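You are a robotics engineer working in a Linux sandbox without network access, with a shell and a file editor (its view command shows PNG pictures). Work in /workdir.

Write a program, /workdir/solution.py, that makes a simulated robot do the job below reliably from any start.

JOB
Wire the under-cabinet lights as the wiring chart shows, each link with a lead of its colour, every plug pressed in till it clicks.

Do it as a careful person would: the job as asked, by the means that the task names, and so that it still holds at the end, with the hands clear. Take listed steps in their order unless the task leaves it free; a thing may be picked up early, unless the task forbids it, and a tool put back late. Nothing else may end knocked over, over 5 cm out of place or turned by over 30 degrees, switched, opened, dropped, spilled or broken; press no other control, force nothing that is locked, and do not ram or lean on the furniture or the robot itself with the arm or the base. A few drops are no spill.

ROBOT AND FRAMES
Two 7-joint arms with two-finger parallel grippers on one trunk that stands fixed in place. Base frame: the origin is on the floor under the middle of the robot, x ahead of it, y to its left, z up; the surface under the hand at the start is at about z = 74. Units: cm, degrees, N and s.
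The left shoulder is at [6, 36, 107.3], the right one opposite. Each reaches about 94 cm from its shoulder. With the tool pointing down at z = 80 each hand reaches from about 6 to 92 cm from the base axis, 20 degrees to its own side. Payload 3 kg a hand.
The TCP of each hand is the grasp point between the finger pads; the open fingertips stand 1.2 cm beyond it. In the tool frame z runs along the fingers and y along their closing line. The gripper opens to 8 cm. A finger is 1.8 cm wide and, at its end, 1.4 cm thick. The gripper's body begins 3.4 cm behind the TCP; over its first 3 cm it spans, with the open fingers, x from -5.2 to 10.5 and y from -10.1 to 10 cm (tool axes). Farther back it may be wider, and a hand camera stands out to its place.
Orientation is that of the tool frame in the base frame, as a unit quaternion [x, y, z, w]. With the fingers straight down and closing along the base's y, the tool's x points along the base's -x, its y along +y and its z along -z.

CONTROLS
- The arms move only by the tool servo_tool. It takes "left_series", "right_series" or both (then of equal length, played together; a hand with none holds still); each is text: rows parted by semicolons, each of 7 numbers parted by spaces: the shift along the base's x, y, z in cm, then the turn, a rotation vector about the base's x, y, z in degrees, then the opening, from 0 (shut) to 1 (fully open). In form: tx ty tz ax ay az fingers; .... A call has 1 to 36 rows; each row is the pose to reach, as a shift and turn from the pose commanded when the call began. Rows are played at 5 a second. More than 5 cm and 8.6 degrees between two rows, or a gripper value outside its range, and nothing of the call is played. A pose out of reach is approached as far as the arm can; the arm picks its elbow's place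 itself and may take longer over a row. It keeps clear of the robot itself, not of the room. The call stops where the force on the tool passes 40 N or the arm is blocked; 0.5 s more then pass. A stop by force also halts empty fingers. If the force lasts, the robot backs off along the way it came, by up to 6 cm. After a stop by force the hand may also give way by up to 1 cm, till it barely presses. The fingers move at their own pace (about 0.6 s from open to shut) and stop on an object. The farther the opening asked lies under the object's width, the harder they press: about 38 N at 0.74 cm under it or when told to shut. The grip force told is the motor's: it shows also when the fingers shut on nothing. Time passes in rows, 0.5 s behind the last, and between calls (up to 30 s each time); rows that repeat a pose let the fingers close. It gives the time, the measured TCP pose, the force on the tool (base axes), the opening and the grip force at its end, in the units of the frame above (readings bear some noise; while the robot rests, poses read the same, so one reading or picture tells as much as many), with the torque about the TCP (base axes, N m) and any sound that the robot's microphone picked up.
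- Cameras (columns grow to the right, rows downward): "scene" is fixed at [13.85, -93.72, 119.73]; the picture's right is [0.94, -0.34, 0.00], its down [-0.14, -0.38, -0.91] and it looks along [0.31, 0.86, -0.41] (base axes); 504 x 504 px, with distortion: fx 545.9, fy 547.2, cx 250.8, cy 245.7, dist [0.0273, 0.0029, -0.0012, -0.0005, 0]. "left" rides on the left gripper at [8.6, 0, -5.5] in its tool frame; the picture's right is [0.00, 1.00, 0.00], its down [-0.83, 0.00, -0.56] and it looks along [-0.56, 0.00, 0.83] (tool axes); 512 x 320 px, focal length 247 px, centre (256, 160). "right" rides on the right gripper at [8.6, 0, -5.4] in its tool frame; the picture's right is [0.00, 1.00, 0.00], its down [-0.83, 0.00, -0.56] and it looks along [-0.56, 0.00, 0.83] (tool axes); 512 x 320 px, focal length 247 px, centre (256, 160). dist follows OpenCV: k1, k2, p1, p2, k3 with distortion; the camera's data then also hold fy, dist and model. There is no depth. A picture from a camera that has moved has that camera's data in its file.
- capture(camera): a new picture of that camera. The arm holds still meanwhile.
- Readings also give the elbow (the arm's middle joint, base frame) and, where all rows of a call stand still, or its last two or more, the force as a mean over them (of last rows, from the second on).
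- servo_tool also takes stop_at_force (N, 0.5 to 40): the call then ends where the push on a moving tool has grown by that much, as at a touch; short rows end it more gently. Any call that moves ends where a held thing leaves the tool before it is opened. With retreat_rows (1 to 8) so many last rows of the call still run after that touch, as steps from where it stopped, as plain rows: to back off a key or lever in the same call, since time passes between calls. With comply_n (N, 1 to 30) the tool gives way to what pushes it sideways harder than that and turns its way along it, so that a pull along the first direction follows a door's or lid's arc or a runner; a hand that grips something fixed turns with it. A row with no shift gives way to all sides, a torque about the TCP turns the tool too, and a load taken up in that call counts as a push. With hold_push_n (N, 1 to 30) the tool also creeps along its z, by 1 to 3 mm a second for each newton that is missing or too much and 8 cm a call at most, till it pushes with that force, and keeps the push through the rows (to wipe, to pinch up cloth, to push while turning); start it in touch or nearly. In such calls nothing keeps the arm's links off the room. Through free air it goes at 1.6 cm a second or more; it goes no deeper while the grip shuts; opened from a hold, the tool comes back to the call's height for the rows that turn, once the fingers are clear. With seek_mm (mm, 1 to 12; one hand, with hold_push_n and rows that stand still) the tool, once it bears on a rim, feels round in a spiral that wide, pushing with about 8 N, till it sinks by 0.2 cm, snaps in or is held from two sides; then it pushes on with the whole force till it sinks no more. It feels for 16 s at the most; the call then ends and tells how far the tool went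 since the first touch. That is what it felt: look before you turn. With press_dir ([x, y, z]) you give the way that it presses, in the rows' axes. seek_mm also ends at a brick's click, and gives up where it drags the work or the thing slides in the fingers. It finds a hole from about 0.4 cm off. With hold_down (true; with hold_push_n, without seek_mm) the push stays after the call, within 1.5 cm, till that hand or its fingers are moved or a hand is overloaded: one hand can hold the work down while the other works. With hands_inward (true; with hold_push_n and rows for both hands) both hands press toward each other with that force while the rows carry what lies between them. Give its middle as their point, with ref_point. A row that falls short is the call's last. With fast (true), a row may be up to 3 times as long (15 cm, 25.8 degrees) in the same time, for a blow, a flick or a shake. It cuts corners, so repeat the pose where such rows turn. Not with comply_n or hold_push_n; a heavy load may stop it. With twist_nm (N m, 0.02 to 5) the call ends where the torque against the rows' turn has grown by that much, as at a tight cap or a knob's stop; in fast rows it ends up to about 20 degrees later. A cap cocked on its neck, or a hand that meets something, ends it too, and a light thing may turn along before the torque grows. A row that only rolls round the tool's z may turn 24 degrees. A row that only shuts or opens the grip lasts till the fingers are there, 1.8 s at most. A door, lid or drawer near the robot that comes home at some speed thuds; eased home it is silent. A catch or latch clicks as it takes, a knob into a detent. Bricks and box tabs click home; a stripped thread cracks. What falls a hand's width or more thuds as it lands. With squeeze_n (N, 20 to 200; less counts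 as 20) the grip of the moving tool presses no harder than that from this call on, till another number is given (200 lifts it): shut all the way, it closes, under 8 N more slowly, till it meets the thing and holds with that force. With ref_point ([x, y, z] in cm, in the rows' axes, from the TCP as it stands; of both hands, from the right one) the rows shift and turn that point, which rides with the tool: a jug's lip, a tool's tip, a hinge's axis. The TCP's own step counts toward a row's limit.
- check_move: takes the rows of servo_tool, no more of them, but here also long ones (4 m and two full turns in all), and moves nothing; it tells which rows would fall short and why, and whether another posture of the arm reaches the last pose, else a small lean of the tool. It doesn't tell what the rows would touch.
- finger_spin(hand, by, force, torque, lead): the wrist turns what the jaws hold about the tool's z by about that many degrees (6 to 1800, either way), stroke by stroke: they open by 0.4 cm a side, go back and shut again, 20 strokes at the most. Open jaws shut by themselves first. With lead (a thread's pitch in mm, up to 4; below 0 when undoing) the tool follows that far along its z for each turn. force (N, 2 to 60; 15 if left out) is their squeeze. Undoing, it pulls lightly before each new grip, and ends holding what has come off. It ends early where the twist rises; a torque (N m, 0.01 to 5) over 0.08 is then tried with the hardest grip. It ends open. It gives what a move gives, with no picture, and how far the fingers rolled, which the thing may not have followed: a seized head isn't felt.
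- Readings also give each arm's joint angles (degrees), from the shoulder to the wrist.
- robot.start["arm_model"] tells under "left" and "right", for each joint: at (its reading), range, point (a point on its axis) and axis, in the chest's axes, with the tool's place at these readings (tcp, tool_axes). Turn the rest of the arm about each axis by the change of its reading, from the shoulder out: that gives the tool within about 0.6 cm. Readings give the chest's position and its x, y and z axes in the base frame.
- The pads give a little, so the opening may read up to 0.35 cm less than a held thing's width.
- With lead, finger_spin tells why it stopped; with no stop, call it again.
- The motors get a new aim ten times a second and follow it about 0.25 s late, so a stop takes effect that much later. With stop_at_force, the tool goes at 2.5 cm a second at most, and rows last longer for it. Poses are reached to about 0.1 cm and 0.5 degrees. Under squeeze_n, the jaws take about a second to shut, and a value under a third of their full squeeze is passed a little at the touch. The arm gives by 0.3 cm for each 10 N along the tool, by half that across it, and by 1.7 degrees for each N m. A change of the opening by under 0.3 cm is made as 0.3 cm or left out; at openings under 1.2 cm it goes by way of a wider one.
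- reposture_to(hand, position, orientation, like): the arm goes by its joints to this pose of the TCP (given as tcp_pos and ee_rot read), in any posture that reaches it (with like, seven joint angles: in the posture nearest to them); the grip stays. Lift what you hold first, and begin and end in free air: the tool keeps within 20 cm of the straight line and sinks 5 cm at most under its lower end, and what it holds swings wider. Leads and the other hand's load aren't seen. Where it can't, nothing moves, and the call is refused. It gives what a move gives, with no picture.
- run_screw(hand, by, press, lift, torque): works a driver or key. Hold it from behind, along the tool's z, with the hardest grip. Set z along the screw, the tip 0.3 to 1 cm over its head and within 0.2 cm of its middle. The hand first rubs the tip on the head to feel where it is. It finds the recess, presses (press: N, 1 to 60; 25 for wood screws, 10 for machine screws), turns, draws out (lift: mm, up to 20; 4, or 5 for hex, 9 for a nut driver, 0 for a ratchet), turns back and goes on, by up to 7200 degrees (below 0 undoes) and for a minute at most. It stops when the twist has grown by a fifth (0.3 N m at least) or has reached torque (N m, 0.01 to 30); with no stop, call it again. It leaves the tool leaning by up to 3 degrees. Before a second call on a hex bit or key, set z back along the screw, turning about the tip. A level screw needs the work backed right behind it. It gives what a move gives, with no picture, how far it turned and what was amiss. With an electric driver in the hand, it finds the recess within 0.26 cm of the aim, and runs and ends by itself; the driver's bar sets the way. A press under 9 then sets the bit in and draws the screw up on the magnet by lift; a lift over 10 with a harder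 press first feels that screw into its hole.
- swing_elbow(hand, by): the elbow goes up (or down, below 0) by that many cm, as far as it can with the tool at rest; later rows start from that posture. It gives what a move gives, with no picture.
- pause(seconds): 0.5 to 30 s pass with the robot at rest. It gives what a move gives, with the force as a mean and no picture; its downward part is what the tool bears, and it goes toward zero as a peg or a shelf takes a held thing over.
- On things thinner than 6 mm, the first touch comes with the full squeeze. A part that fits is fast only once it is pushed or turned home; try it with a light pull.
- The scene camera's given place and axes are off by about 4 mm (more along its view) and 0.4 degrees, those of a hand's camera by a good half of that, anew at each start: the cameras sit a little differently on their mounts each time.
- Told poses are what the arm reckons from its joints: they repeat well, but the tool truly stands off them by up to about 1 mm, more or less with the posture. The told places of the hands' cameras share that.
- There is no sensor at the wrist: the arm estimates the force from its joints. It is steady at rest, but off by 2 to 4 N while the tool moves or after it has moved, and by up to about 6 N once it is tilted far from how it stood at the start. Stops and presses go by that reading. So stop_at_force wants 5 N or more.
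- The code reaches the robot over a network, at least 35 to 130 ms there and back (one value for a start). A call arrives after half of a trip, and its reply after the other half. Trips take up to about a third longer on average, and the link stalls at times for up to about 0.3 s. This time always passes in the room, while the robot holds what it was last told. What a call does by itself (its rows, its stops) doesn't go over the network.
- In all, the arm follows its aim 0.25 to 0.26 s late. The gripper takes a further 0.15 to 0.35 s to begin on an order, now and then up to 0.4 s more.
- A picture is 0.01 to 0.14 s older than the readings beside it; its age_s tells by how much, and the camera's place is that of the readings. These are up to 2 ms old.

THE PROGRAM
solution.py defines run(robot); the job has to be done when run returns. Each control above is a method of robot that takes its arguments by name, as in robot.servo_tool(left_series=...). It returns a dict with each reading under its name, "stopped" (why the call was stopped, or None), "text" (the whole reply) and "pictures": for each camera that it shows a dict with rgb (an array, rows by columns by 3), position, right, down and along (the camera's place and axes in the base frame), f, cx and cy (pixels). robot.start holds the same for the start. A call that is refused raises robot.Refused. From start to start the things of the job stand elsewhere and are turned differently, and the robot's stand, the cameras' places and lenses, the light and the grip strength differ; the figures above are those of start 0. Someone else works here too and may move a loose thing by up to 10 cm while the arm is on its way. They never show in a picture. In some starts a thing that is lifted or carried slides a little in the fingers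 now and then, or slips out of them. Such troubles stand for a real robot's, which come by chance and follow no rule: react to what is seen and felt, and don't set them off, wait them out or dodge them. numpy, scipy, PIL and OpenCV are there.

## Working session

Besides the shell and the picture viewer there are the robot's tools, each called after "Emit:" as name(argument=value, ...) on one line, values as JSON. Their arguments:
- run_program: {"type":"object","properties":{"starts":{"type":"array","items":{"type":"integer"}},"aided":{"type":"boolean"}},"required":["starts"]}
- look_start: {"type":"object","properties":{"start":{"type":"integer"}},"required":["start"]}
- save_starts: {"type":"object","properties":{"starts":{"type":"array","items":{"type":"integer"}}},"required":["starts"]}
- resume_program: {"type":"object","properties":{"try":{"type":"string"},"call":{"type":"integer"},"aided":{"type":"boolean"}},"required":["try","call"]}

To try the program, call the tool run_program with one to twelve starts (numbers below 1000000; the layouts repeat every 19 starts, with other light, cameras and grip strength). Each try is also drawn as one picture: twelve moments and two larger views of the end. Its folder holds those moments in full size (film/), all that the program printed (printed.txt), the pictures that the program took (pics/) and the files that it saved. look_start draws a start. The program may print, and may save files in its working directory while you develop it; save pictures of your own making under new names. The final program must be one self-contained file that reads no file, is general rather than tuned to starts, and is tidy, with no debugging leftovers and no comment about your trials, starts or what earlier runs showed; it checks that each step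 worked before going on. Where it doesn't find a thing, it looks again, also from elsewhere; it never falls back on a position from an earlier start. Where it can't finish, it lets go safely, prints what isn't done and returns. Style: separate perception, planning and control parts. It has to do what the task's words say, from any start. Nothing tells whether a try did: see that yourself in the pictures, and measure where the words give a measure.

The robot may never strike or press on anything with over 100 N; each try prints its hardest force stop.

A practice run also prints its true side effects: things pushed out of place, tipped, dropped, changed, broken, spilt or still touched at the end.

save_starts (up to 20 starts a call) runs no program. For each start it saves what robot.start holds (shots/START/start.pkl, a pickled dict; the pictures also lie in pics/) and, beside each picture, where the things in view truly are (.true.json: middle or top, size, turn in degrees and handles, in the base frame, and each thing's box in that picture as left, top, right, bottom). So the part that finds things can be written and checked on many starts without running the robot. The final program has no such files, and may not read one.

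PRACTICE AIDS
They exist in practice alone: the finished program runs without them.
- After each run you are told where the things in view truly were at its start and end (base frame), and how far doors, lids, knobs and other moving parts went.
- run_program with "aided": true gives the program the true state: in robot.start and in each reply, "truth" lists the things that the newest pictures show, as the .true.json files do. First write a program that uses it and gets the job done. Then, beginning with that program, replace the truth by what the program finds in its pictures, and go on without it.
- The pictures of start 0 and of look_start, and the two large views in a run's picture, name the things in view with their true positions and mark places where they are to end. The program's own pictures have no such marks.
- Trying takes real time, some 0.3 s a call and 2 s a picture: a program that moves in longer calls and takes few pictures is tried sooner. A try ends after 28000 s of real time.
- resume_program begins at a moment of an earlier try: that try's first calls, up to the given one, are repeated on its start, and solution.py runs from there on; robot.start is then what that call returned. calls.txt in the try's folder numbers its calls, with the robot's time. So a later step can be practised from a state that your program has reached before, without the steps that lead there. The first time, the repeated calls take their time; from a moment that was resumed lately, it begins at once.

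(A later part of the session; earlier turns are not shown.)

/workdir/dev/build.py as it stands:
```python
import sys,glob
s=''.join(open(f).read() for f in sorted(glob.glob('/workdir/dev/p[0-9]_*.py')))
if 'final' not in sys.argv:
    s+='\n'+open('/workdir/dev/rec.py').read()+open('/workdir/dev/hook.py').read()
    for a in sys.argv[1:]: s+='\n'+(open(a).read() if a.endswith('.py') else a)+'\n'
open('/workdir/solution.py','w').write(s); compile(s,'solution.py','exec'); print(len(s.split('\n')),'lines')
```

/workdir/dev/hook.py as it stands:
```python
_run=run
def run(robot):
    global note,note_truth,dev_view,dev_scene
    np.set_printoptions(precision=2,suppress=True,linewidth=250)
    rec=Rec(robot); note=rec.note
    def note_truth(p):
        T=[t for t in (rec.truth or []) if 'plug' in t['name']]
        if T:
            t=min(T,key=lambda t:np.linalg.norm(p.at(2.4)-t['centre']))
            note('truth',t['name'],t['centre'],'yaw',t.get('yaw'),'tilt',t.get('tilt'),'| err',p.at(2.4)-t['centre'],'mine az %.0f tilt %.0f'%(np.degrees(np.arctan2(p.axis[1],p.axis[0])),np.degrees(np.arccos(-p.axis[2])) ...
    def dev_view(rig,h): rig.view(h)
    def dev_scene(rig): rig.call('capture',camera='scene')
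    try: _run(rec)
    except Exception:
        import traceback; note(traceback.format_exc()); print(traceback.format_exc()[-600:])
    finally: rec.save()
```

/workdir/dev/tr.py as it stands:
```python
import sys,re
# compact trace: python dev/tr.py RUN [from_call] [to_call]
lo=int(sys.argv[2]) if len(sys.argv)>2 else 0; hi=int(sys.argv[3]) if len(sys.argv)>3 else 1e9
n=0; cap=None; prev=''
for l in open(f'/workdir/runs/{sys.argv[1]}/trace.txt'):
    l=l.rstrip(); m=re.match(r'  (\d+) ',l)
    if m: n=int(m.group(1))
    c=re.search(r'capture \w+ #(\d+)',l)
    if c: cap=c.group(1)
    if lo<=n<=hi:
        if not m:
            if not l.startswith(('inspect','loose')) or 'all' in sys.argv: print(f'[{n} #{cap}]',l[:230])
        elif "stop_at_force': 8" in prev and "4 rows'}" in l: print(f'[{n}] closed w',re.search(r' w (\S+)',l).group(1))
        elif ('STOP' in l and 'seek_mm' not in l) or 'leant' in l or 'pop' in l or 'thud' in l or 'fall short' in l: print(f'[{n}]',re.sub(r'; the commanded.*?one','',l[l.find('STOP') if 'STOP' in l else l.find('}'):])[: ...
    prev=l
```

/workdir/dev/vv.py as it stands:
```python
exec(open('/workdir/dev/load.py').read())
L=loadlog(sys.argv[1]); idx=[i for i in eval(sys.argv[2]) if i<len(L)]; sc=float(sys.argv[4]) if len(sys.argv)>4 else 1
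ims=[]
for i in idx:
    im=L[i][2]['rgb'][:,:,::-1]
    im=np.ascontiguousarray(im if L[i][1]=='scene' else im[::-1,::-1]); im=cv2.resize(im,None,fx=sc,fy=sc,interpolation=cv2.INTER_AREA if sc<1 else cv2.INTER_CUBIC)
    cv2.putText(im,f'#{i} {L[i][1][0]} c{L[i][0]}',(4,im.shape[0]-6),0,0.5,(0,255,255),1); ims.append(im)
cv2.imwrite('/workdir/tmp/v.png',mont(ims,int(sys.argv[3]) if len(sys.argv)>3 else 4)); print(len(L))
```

Emit:
resume_program(try="028_start104", call=159, aided=true)

```text
start 104: the program ran to its end; ended at 876 s after 266 calls; force stops 0; side effects: none; picture: runs/030_start104/film.png
truly, at the start (base frame, cm): black link lead middle [34.9, 44.7, 74.3]; black barrel plug middle [43.6, 44.1, 74.6], turned -109.0 degrees; black barrel plug middle [42.1, 39.8, 74.6], turned -109.0 degrees; red link lead middle [30.9, 25.2, 74.3]; red barrel plug middle [39.6, 25.1, 74.6], turned -105.0 degrees; red barrel plug middle [38.4, 20.8, 74.6], turned -105.0 degrees; white link lead middle [37.7, 11.7, 74.3]; white barrel plug middle [45.3, 16.0, 74.6], turned -75.0 degrees; white barrel plug middle [46.4, 11.7, 74.6], turned -75.0 degrees; white link lead middle [32.2, 0.6, 74.3]; white barrel plug middle [39.4, 5.6, 74.6], turned -70.0 degrees; white barrel plug middle [40.9, 1.4, 74.6], turned -70.0 degrees; white link lead middle [26.6, -31.2, 74.3]; white barrel plug middle [32.8, -25.1, 74.6], turned -60.0 degrees; white barrel plug middle [35.1, -28.9, 74.6], turned -60.0 degrees; blue link lead middle [34.5, -17.5, 74.3]
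truly, at the end (base frame, cm): black link lead middle [34.9, 44.7, 74.3]; black barrel plug middle [43.6, 44.1, 74.6], turned -109.0 degrees; black barrel plug middle [42.1, 39.8, 74.6], turned -109.0 degrees; red link lead middle [54.8, 15.2, 88.0]; red barrel plug middle [53.8, 11.8, 79.8], turned 80.0 degrees; red barrel plug middle [53.9, 19.8, 79.9], turned 50.0 degrees; white link lead middle [59.1, 4.2, 84.7]; white barrel plug middle [61.9, -1.0, 79.2], turned 92.0 degrees; white barrel plug middle [53.9, 3.4, 79.9], turned 40.0 degrees; white link lead middle [53.7, 11.5, 79.2]; white barrel plug middle [49.0, 7.3, 74.7], turned 12.0 degrees; white barrel plug middle [53.8, 7.6, 79.9], turned -20.0 degrees; white link lead middle [26.6, -31.2, 74.3]; white barrel plug middle [32.8, -25.1, 74.6], turned -60.0 degrees; white barrel plug middle [35.1, -28.9, 74.6], turned -60.0 degrees; blue link lead middle [34.5, -17.5, 74.3]
Not done: the white link between hub 1 and sink IN.
Not done: the white link between hub 3 and nook IN.
Not done: the black link between driver OUT and dimmer IN.
Not done: the blue link between corner IN and range OUT.
```

```bash
cd /workdir && python dev/tr.py 030_start104
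```

```text
[0 #None] ===== ('white', 'hub 1', 'sink IN') 2
[11 #3] free [([-1.3, -2.7, 0.8], [0.36, -0.92, 0.11], 4, 0.99), ([-0.2, 4.7, 9.0], [0.21, 0.01, -0.98], 43, 0.5)]
[11 #3] truth white barrel plug [48.7, 3.1, 74.9] yaw 23.0 tilt 96 | err [ 0.    0.17 -0.09] mine az -68 tilt 96
[11 #3] RESEAT [-0.87 -0.5   0.  ]
[15 #3] transfer left 3.02 slant 34 offset 0.93 droll 180 grasp z [ 0.28 -0.48 -0.83] end z [-0.1  -0.55 -0.83] 48 goal y [-0.98  0.17  0.  ]
[17 #3]     near [53.9, 7.6, 79.8] yaw 29.0 tilt 1 in tool [-1.74  0.07  3.73]
[18 #3]     near [53.9, 7.6, 79.8] yaw 29.0 tilt 1 in tool [-0.48  0.03  1.13]
[19 #3]     near [53.9, 7.6, 79.8] yaw 30.0 tilt 1 in tool [-0.46  0.07  1.11]
[20] } t=418/49 [53.39, 8.38, 82.5] w 1.22 F [-1.3, -2.7, -1.6] q [102, 61, -72, 134, 120, 61, -106]  heard: pop
[20 #3]     near [53.9, 7.5, 81.9] yaw 30.0 tilt 1 in tool [-0.5   0.    1.07]
[21 #3]     near [53.9, 7.6, 82.6] yaw -10.0 tilt 1 in tool [-0.44  0.08  1.05]
[22 #4]     near [53.9, 7.6, 82.6] yaw -10.0 tilt 1 in tool [-0.44  0.08  1.05]
[23 #4]     near [53.9, 7.6, 79.8] yaw -10.0 tilt 1 in tool [-0.45  0.02  1.12]
[23 #4] seek 0.0 [ 0.07  0.05 -2.77] turned 1.1 w 1.22 True True
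[24 #4]     near [53.9, 7.6, 79.8] yaw -10.0 tilt 1 in tool [-0.44  0.03  1.12]
[43 #10] ===== ('white', 'hub 1', 'sink IN') 3
[54 #14] free [([-1.1, 0.5, 0.7], [0.26, -0.97, 0.01], 3, 0.99), ([7.5, 14.4, 10.4], [-0.66, 0.51, 0.55], 27, 0.6)]
[65 #18] free [([-1.2, 0.5, 0.8], [0.23, -0.97, 0.09], -4, 0.99), ([8.8, 16.5, 13.2], [-0.11, 0.99, 0.13], -12, 0.66), ([1.3, 4.2, 11.1], [-0.06, -0.02, -1.0], -39, 0.6)]
[65 #18] truth white barrel plug [48.9, 6.5, 74.7] yaw 16.0 tilt 90 | err [-0.12 -0.01  0.11] mine az -76 tilt 95
[65 #18] RESEAT [-0.98  0.17  0.  ]
[69 #18] transfer right 2.18 slant 50 offset 0.93 droll 90 grasp z [ 0.76  0.07 -0.64] end z [ 0.77  0.   -0.64] 55 goal y [-1.  0.  0.]
[71 #18]     near [53.9, 7.7, 79.9] yaw -10.0 tilt 3 in tool [-1.19  0.08  3.93]
[72 #18]     near [53.9, 3.4, 79.9] yaw 40.0 tilt 1 in tool [ 0.04 -4.12  0.84]
[72 #18]     near [53.9, 7.7, 79.9] yaw -10.0 tilt 3 in tool [-0.21  0.16  1.14]
[73 #18]     near [53.9, 3.4, 79.9] yaw 40.0 tilt 1 in tool [ 0.04 -4.15  0.85]
[73 #18]     near [53.8, 7.6, 79.9] yaw 7.0 tilt 3 in tool [-0.13  0.04  1.07]
[74] } t=511/176 [52.88, 7.47, 82.57] w 1.22 F [-0.5, -1.5, -0.2] q [-77, -60, 125, 126, 3, -12, 68]  heard: pop
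[74 #18]     near [53.9, 3.4, 79.9] yaw 40.0 tilt 1 in tool [ 1.62 -4.15  2.22]
[74 #18]     near [53.8, 7.6, 81.9] yaw 7.0 tilt 3 in tool [-0.09  0.05  1.14]
[75 #18]     near [53.8, 7.6, 82.6] yaw 1.0 tilt 3 in tool [-0.03  0.04  1.07]
[76 #19]     near [53.9, 7.6, 82.6] yaw 1.0 tilt 3 in tool [-0.1   0.04  1.14]
[77 #19]     near [53.9, 3.4, 79.9] yaw 40.0 tilt 1 in tool [-0.23 -4.18  1.17]
[77 #19]     near [53.8, 7.6, 79.9] yaw 1.0 tilt 4 in tool [-0.13  0.02  1.09]
[77 #19] seek 0.0 [-0.09  0.02 -2.78] turned 1.2 w 1.22 True True
[78 #19]     near [53.9, 3.4, 79.9] yaw 40.0 tilt 1 in tool [-0.23 -4.18  1.17]
[78 #19]     near [53.8, 7.6, 79.9] yaw 1.0 tilt 3 in tool [-0.13  0.02  1.09]
[97 #25] ===== ('white', 'hub 1', 'sink IN') 4
[108 #29] free [([-1.0, 2.1, 0.9], [0.11, -0.99, -0.0], 18, 0.99)]
[119 #33] free [([-1.0, 2.1, 0.9], [0.09, -1.0, 0.03], 10, 0.99), ([3.2, 1.9, 10.2], [-0.38, 0.09, 0.92], -4, 0.6)]
[119 #33] truth white barrel plug [49.0, 8.0, 74.8] yaw 6.0 tilt 90 | err [-0.01  0.16  0.08] mine az -85 tilt 92
[119 #33] RESEAT [-1.  0.  0.]
[122 #33] transfer right 2.56 slant 50 offset 0.93 droll 90 grasp z [ 0.77  0.   -0.64] end z [ 0.77  0.   -0.64] 73 goal y [-1.  0.  0.]
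[124 #33]     near [53.8, 7.6, 79.9] yaw 1.0 tilt 3 in tool [-1.14 -0.02  3.97]
[125 #33]     near [53.9, 3.4, 79.9] yaw 40.0 tilt 1 in tool [-0.17 -4.19  1.05]
[125 #33]     near [53.8, 7.6, 79.9] yaw 1.0 tilt 3 in tool [-0.08  0.01  0.97]
[126 #33]     near [53.9, 3.4, 79.9] yaw 40.0 tilt 1 in tool [-0.17 -4.19  1.05]
[126 #33]     near [53.8, 7.6, 79.9] yaw 1.0 tilt 3 in tool [-0.08  0.01  0.97]
[127] } t=604/275 [52.96, 7.61, 82.37] w 1.22 F [-0.9, 0.8, 0.1] q [-76, -61, 121, 124, -11, -6, 86]  heard: pop
[127 #33]     near [53.9, 3.4, 79.9] yaw 40.0 tilt 1 in tool [ 1.27 -4.22  2.31]
[127 #33]     near [53.8, 7.6, 81.8] yaw 1.0 tilt 3 in tool [-0.1  -0.01  1.01]
[128 #33]     near [53.7, 7.6, 82.8] yaw 1.0 tilt 3 in tool [-0.08  0.05  0.99]
[129 #34]     near [53.7, 7.5, 82.8] yaw 1.0 tilt 3 in tool [-0.08 -0.05  0.99]
[130 #34]     near [53.9, 3.4, 79.9] yaw 40.0 tilt 1 in tool [-0.15 -4.16  1.04]
[130 #34]     near [53.8, 7.6, 79.9] yaw 1.0 tilt 4 in tool [-0.08  0.04  0.98]
[130 #34] seek 0.0 [ 0.1   0.01 -2.93] turned 1.1 w 1.22 True True
[131 #34]     near [53.9, 3.4, 79.9] yaw 40.0 tilt 1 in tool [-0.15 -4.18  1.03]
[131 #34]     near [53.8, 7.6, 79.9] yaw 1.0 tilt 3 in tool [-0.08  0.02  0.98]
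[150 #40] ===== ('white', 'hub 1', 'sink IN') 5
[161 #44] free [([-1.6, 2.3, 0.9], [0.01, -1.0, 0.02], 7, 0.99)]
[172 #48] free [([-1.5, 2.3, 0.8], [0.01, -1.0, 0.0], 8, 0.99)]
[172 #48] truth white barrel plug [48.5, 8.2, 74.8] yaw 1.0 tilt 90 | err [-0.01  0.11  0.04] mine az -89 tilt 90
[172 #48] RESEAT [-1.  0.  0.]
[175 #48] transfer right 2.57 slant -72 offset -0.93 droll 90 grasp z [ 0.95  0.   -0.31] end z [ 0.89 -0.33 -0.31] 65 goal y [-0.94  0.34  0.  ]
[177 #48]     near [53.8, 7.6, 79.9] yaw 1.0 tilt 3 in tool [0.18 0.04 4.  ]
[178 #48]     near [53.9, 3.4, 79.9] yaw 40.0 tilt 1 in tool [-0.26  4.09  1.11]
[178 #48]     near [53.8, 7.6, 79.9] yaw 1.0 tilt 3 in tool [-0.29 -0.11  1.02]
[179 #48]     near [53.9, 3.4, 79.9] yaw 40.0 tilt 1 in tool [-0.28  4.19  1.11]
[179 #48]     near [53.8, 7.6, 79.9] yaw 0.0 tilt 3 in tool [-0.32 -0.01  0.99]
[180] } t=687/368 [52.93, 7.56, 82.54] w 1.22 F [0.5, -0.5, -0.5] q [-75, -61, 122, 114, -92, 21, -14]  heard: pop
[180 #48]     near [53.8, 7.6, 81.9] yaw 0.0 tilt 3 in tool [-0.34 -0.04  1.02]
[181 #48]     near [53.7, 7.7, 82.6] yaw -19.0 tilt 0 in tool [-0.42  0.    0.92]
[182 #49]     near [53.8, 7.6, 82.6] yaw -19.0 tilt 0 in tool [-0.38  0.06  1.04]
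[183 #49]     near [53.9, 3.4, 79.9] yaw 40.0 tilt 1 in tool [0.03 3.96 2.44]
[183 #49]     near [53.8, 7.6, 79.9] yaw -20.0 tilt 3 in tool [-0.37  0.05  0.96]
[183 #49] seek 0.0 [ 0.06 -0.02 -2.74] turned 1.4 w 1.22 True True
[184 #49]     near [53.9, 3.4, 79.9] yaw 40.0 tilt 1 in tool [0.02 3.95 2.45]
[184 #49]     near [53.8, 7.6, 79.9] yaw -20.0 tilt 2 in tool [-0.37  0.05  0.96]
[203 #55] ===== ('red', 'dimmer OUT', 'hub IN') 0
[222 #59] transfer right 5.1 slant -58 offset -0.93 droll 0 grasp z [ 0.51 -0.15 -0.85] end z [ 0.65 -0.55 -0.53] 33 goal y [-0.64 -0.77  0.  ]
[224 #60] hover [-0.14  0.19  0.  ] [0.   0.02 0.  ] 0.89 0.89 1.0
[224 #60] truth red barrel plug [38.4, 20.8, 74.6] yaw -105.0 tilt 90 | err [-0.16  0.02  0.04] mine az -15 tilt 90
[225 #60]     near [38.4, 20.8, 74.6] yaw -105.0 tilt 90 in tool [0.67 0.02 4.17]
[226 #60]     near [39.6, 25.1, 74.6] yaw -105.0 tilt 90 in tool [-0.28  4.5   1.29]
[226 #60]     near [38.4, 20.8, 74.6] yaw -105.0 tilt 90 in tool [-0.25  0.03  1.27]
[227 #60]     near [39.6, 25.1, 74.6] yaw -105.0 tilt 90 in tool [-0.28  4.51  1.29]
[227 #60]     near [38.4, 20.8, 74.7] yaw -105.0 tilt 90 in tool [-0.29  0.04  1.2 ]
[228 #60]     near [38.4, 20.8, 76.6] yaw -105.0 tilt 90 in tool [-0.23  0.02  1.26]
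[229 #60]     near [47.2, 19.8, 95.1] yaw 42.0 tilt 13 in tool [-0.28 -0.06  1.27]
[230 #60]     near [53.9, 19.6, 82.4] yaw 50.0 tilt 1 in tool [-0.2  -0.02  1.21]
[231 #61]     near [53.9, 19.6, 82.4] yaw 50.0 tilt 1 in tool [-0.2  -0.02  1.21]
[232 #61]     near [53.9, 19.8, 80.2] yaw 49.0 tilt 3 in tool [-0.25 -0.    1.3 ]
[232 #61] seek 0.0 [-0.01  0.28 -2.13] turned 2.0 w 1.22 True False
[233 #61]     near [53.9, 19.8, 80.2] yaw 49.0 tilt 3 in tool [-0.25 -0.    1.3 ]
[234 #61]     near [53.9, 19.8, 80.2] yaw 49.0 tilt 3 in tool [-0.3  -0.    0.65]
[235 #61]     near [53.9, 19.8, 80.2] yaw 49.0 tilt 3 in tool [-0.47 -0.16  1.09]
[236 #61]     near [53.8, 19.7, 80.2] yaw 50.0 tilt 3 in tool [-0.5   0.01  1.11]
[237] STOP stopped in row 18 (right hand): the force on the tool changed by as much as was asked; the commanded pose now lies on the row's line, as far along as the tool got he
[237 #61]     near [53.8, 19.8, 79.9] yaw 50.0 tilt 3 in tool [-0.44 -0.02  1.  ]
[237 #61] regrip 0.15 [ 0.13  0.   -2.41] [0.02, 0.02, -0.04] True
[238 #61]     near [53.8, 19.8, 79.9] yaw 50.0 tilt 3 in tool [-0.42  0.11  0.95]
[240 #61] ===== ('red', 'dimmer OUT', 'hub IN') 0
[250 #65] free [([-1.8, 8.4, 1.6], [-0.54, 0.46, -0.71], 46, 0.99)]
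[250 #65] truth red barrel plug [48.1, 14.3, 75.7] yaw 79.0 tilt 46 | err [ 0.13 -0.04 -0.05] mine az 140 tilt 45
[253 #65] transfer right 0.9 slant 50 offset 0.93 droll 90 grasp z [ 0.25  0.27 -0.93] end z [ 0.75 -0.13 -0.64] 61 goal y [-0.98  0.17  0.  ]
[255 #66] hover [-0.01  0.02  0.04] [-0.01  0.    0.01] 0.98 0.95 1.0
[255 #66] truth red barrel plug [48.1, 14.3, 75.7] yaw 79.0 tilt 46 | err [ 0.12 -0.02 -0.01] mine az 140 tilt 46
[256 #66]     near [48.1, 14.3, 75.7] yaw 79.0 tilt 46 in tool [-1.   -0.04  3.95]
[257 #66]     near [48.1, 14.3, 75.7] yaw 79.0 tilt 46 in tool [0.06 0.02 1.08]
[258 #66]     near [48.1, 14.2, 75.7] yaw 71.0 tilt 48 in tool [ 0.04 -0.05  1.04]
[259 #66]     near [48.0, 14.2, 77.8] yaw 71.0 tilt 48 in tool [ 0.06 -0.02  1.01]
[260 #66]     near [53.8, 11.8, 82.6] yaw 80.0 tilt 2 in tool [-0.05  0.03  1.08]
[261 #67]     near [53.8, 11.8, 82.5] yaw 80.0 tilt 2 in tool [0.03 0.03 1.14]
[262 #67]     near [53.8, 11.8, 79.8] yaw 80.0 tilt 2 in tool [0.07 0.01 1.08]
[262 #67]     near [53.8, 7.6, 79.9] yaw -20.0 tilt 2 in tool [-0.46 -4.13  1.62]
[262 #67] seek 0.0 [ 0.05  0.02 -2.73] turned 2.2 w 1.22 True True
[263 #67]     near [53.8, 11.8, 79.8] yaw 80.0 tilt 2 in tool [0.07 0.01 1.08]
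[263 #67]     near [53.8, 7.6, 79.9] yaw -20.0 tilt 2 in tool [-0.46 -4.13  1.62]
```

View /workdir/runs/030_start104/film.png

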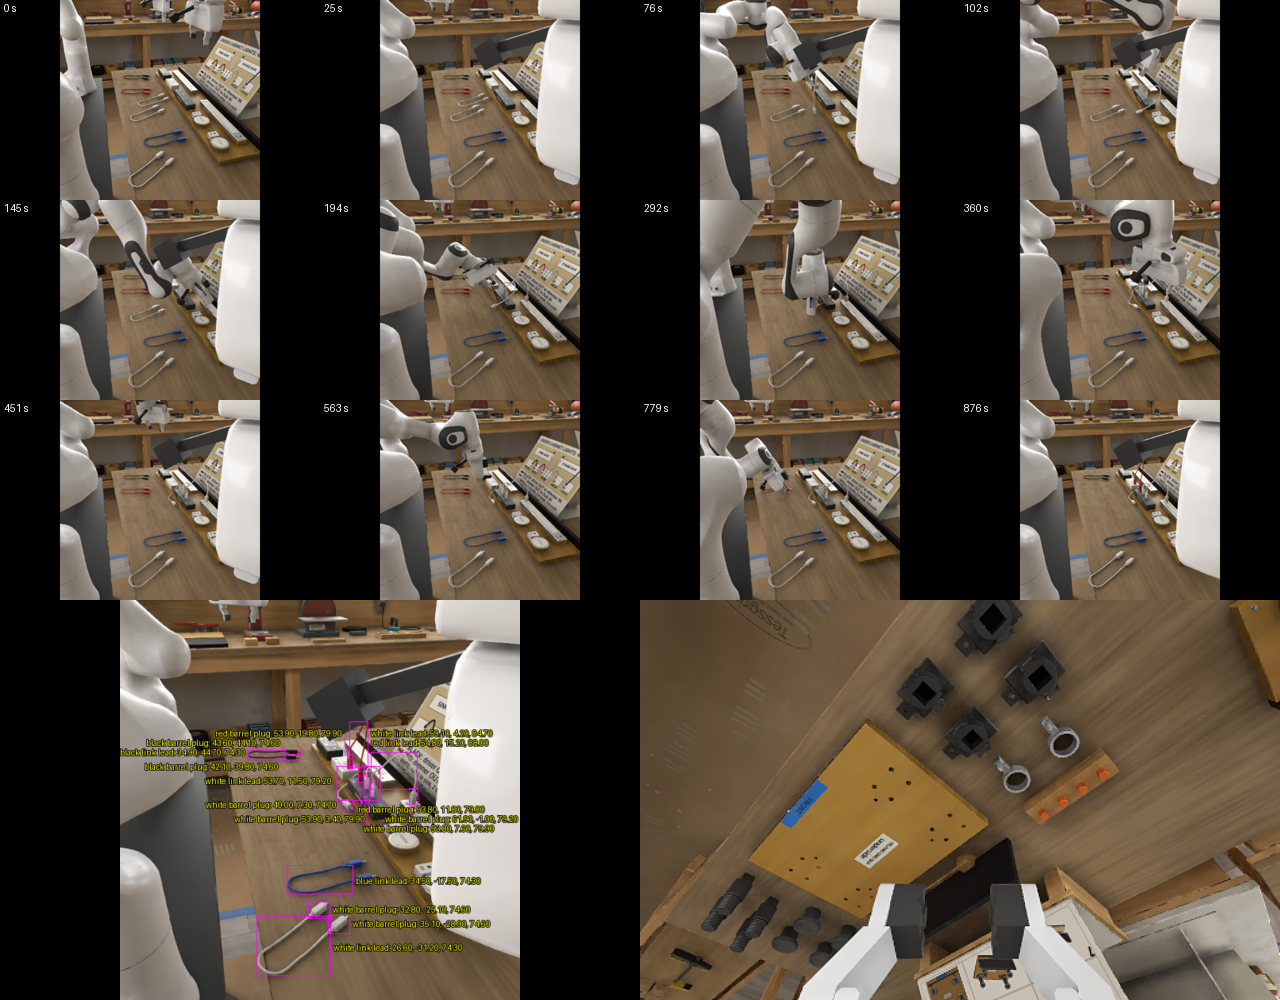

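```bash
cd /workdir && python dev/vv.py 030_start104 "[0,1,2,3,11,12,13,14,41,42,43,44]" 4 0.7
```

```text
68
```

View /workdir/tmp/v.png

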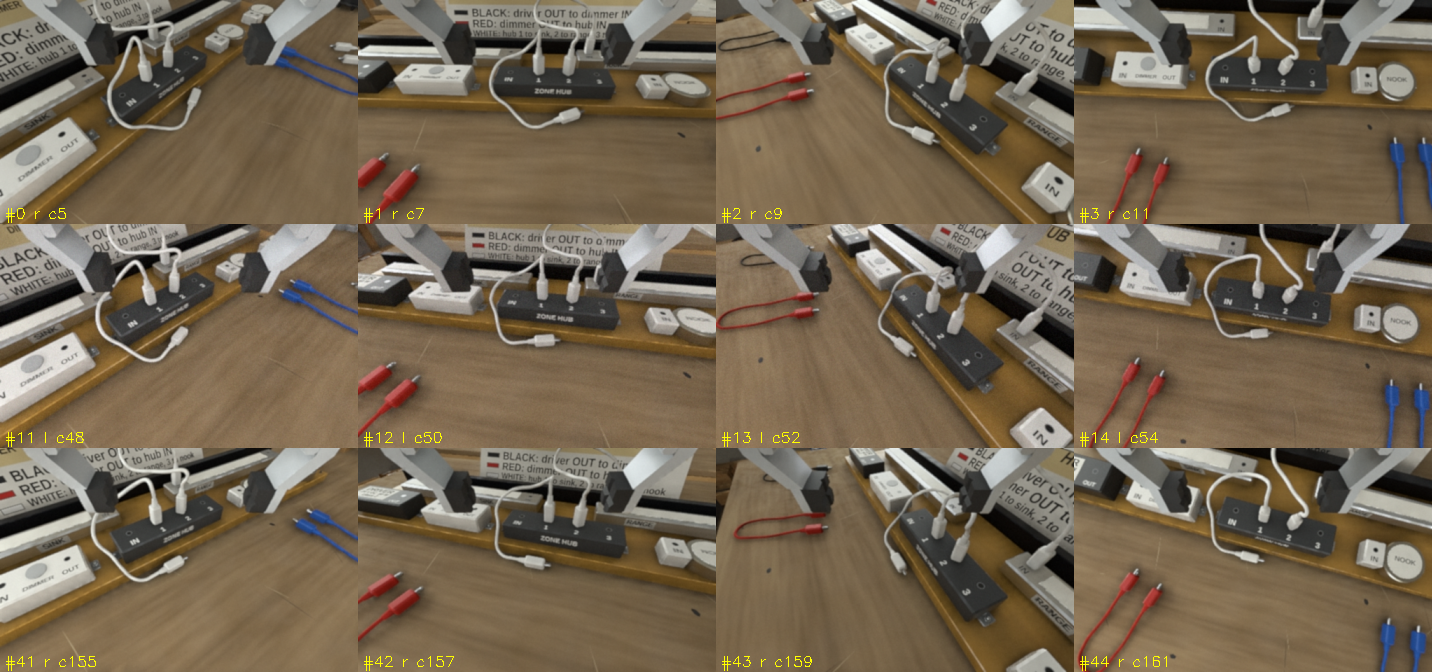

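```bash
cd /workdir && python dev/build.py && mkdir -p dev/old/v031 && cp dev/p*_*.py dev/old/v031/ && for s in 123 124 129 121 119 114 115 116 117 118 120 122; do echo -n "$s:$((s%19)) "; done
```

```text
1718 lines
123:9 124:10 129:15 121:7 119:5 114:0 115:1 116:2 117:3 118:4 120:6 122:8 
```

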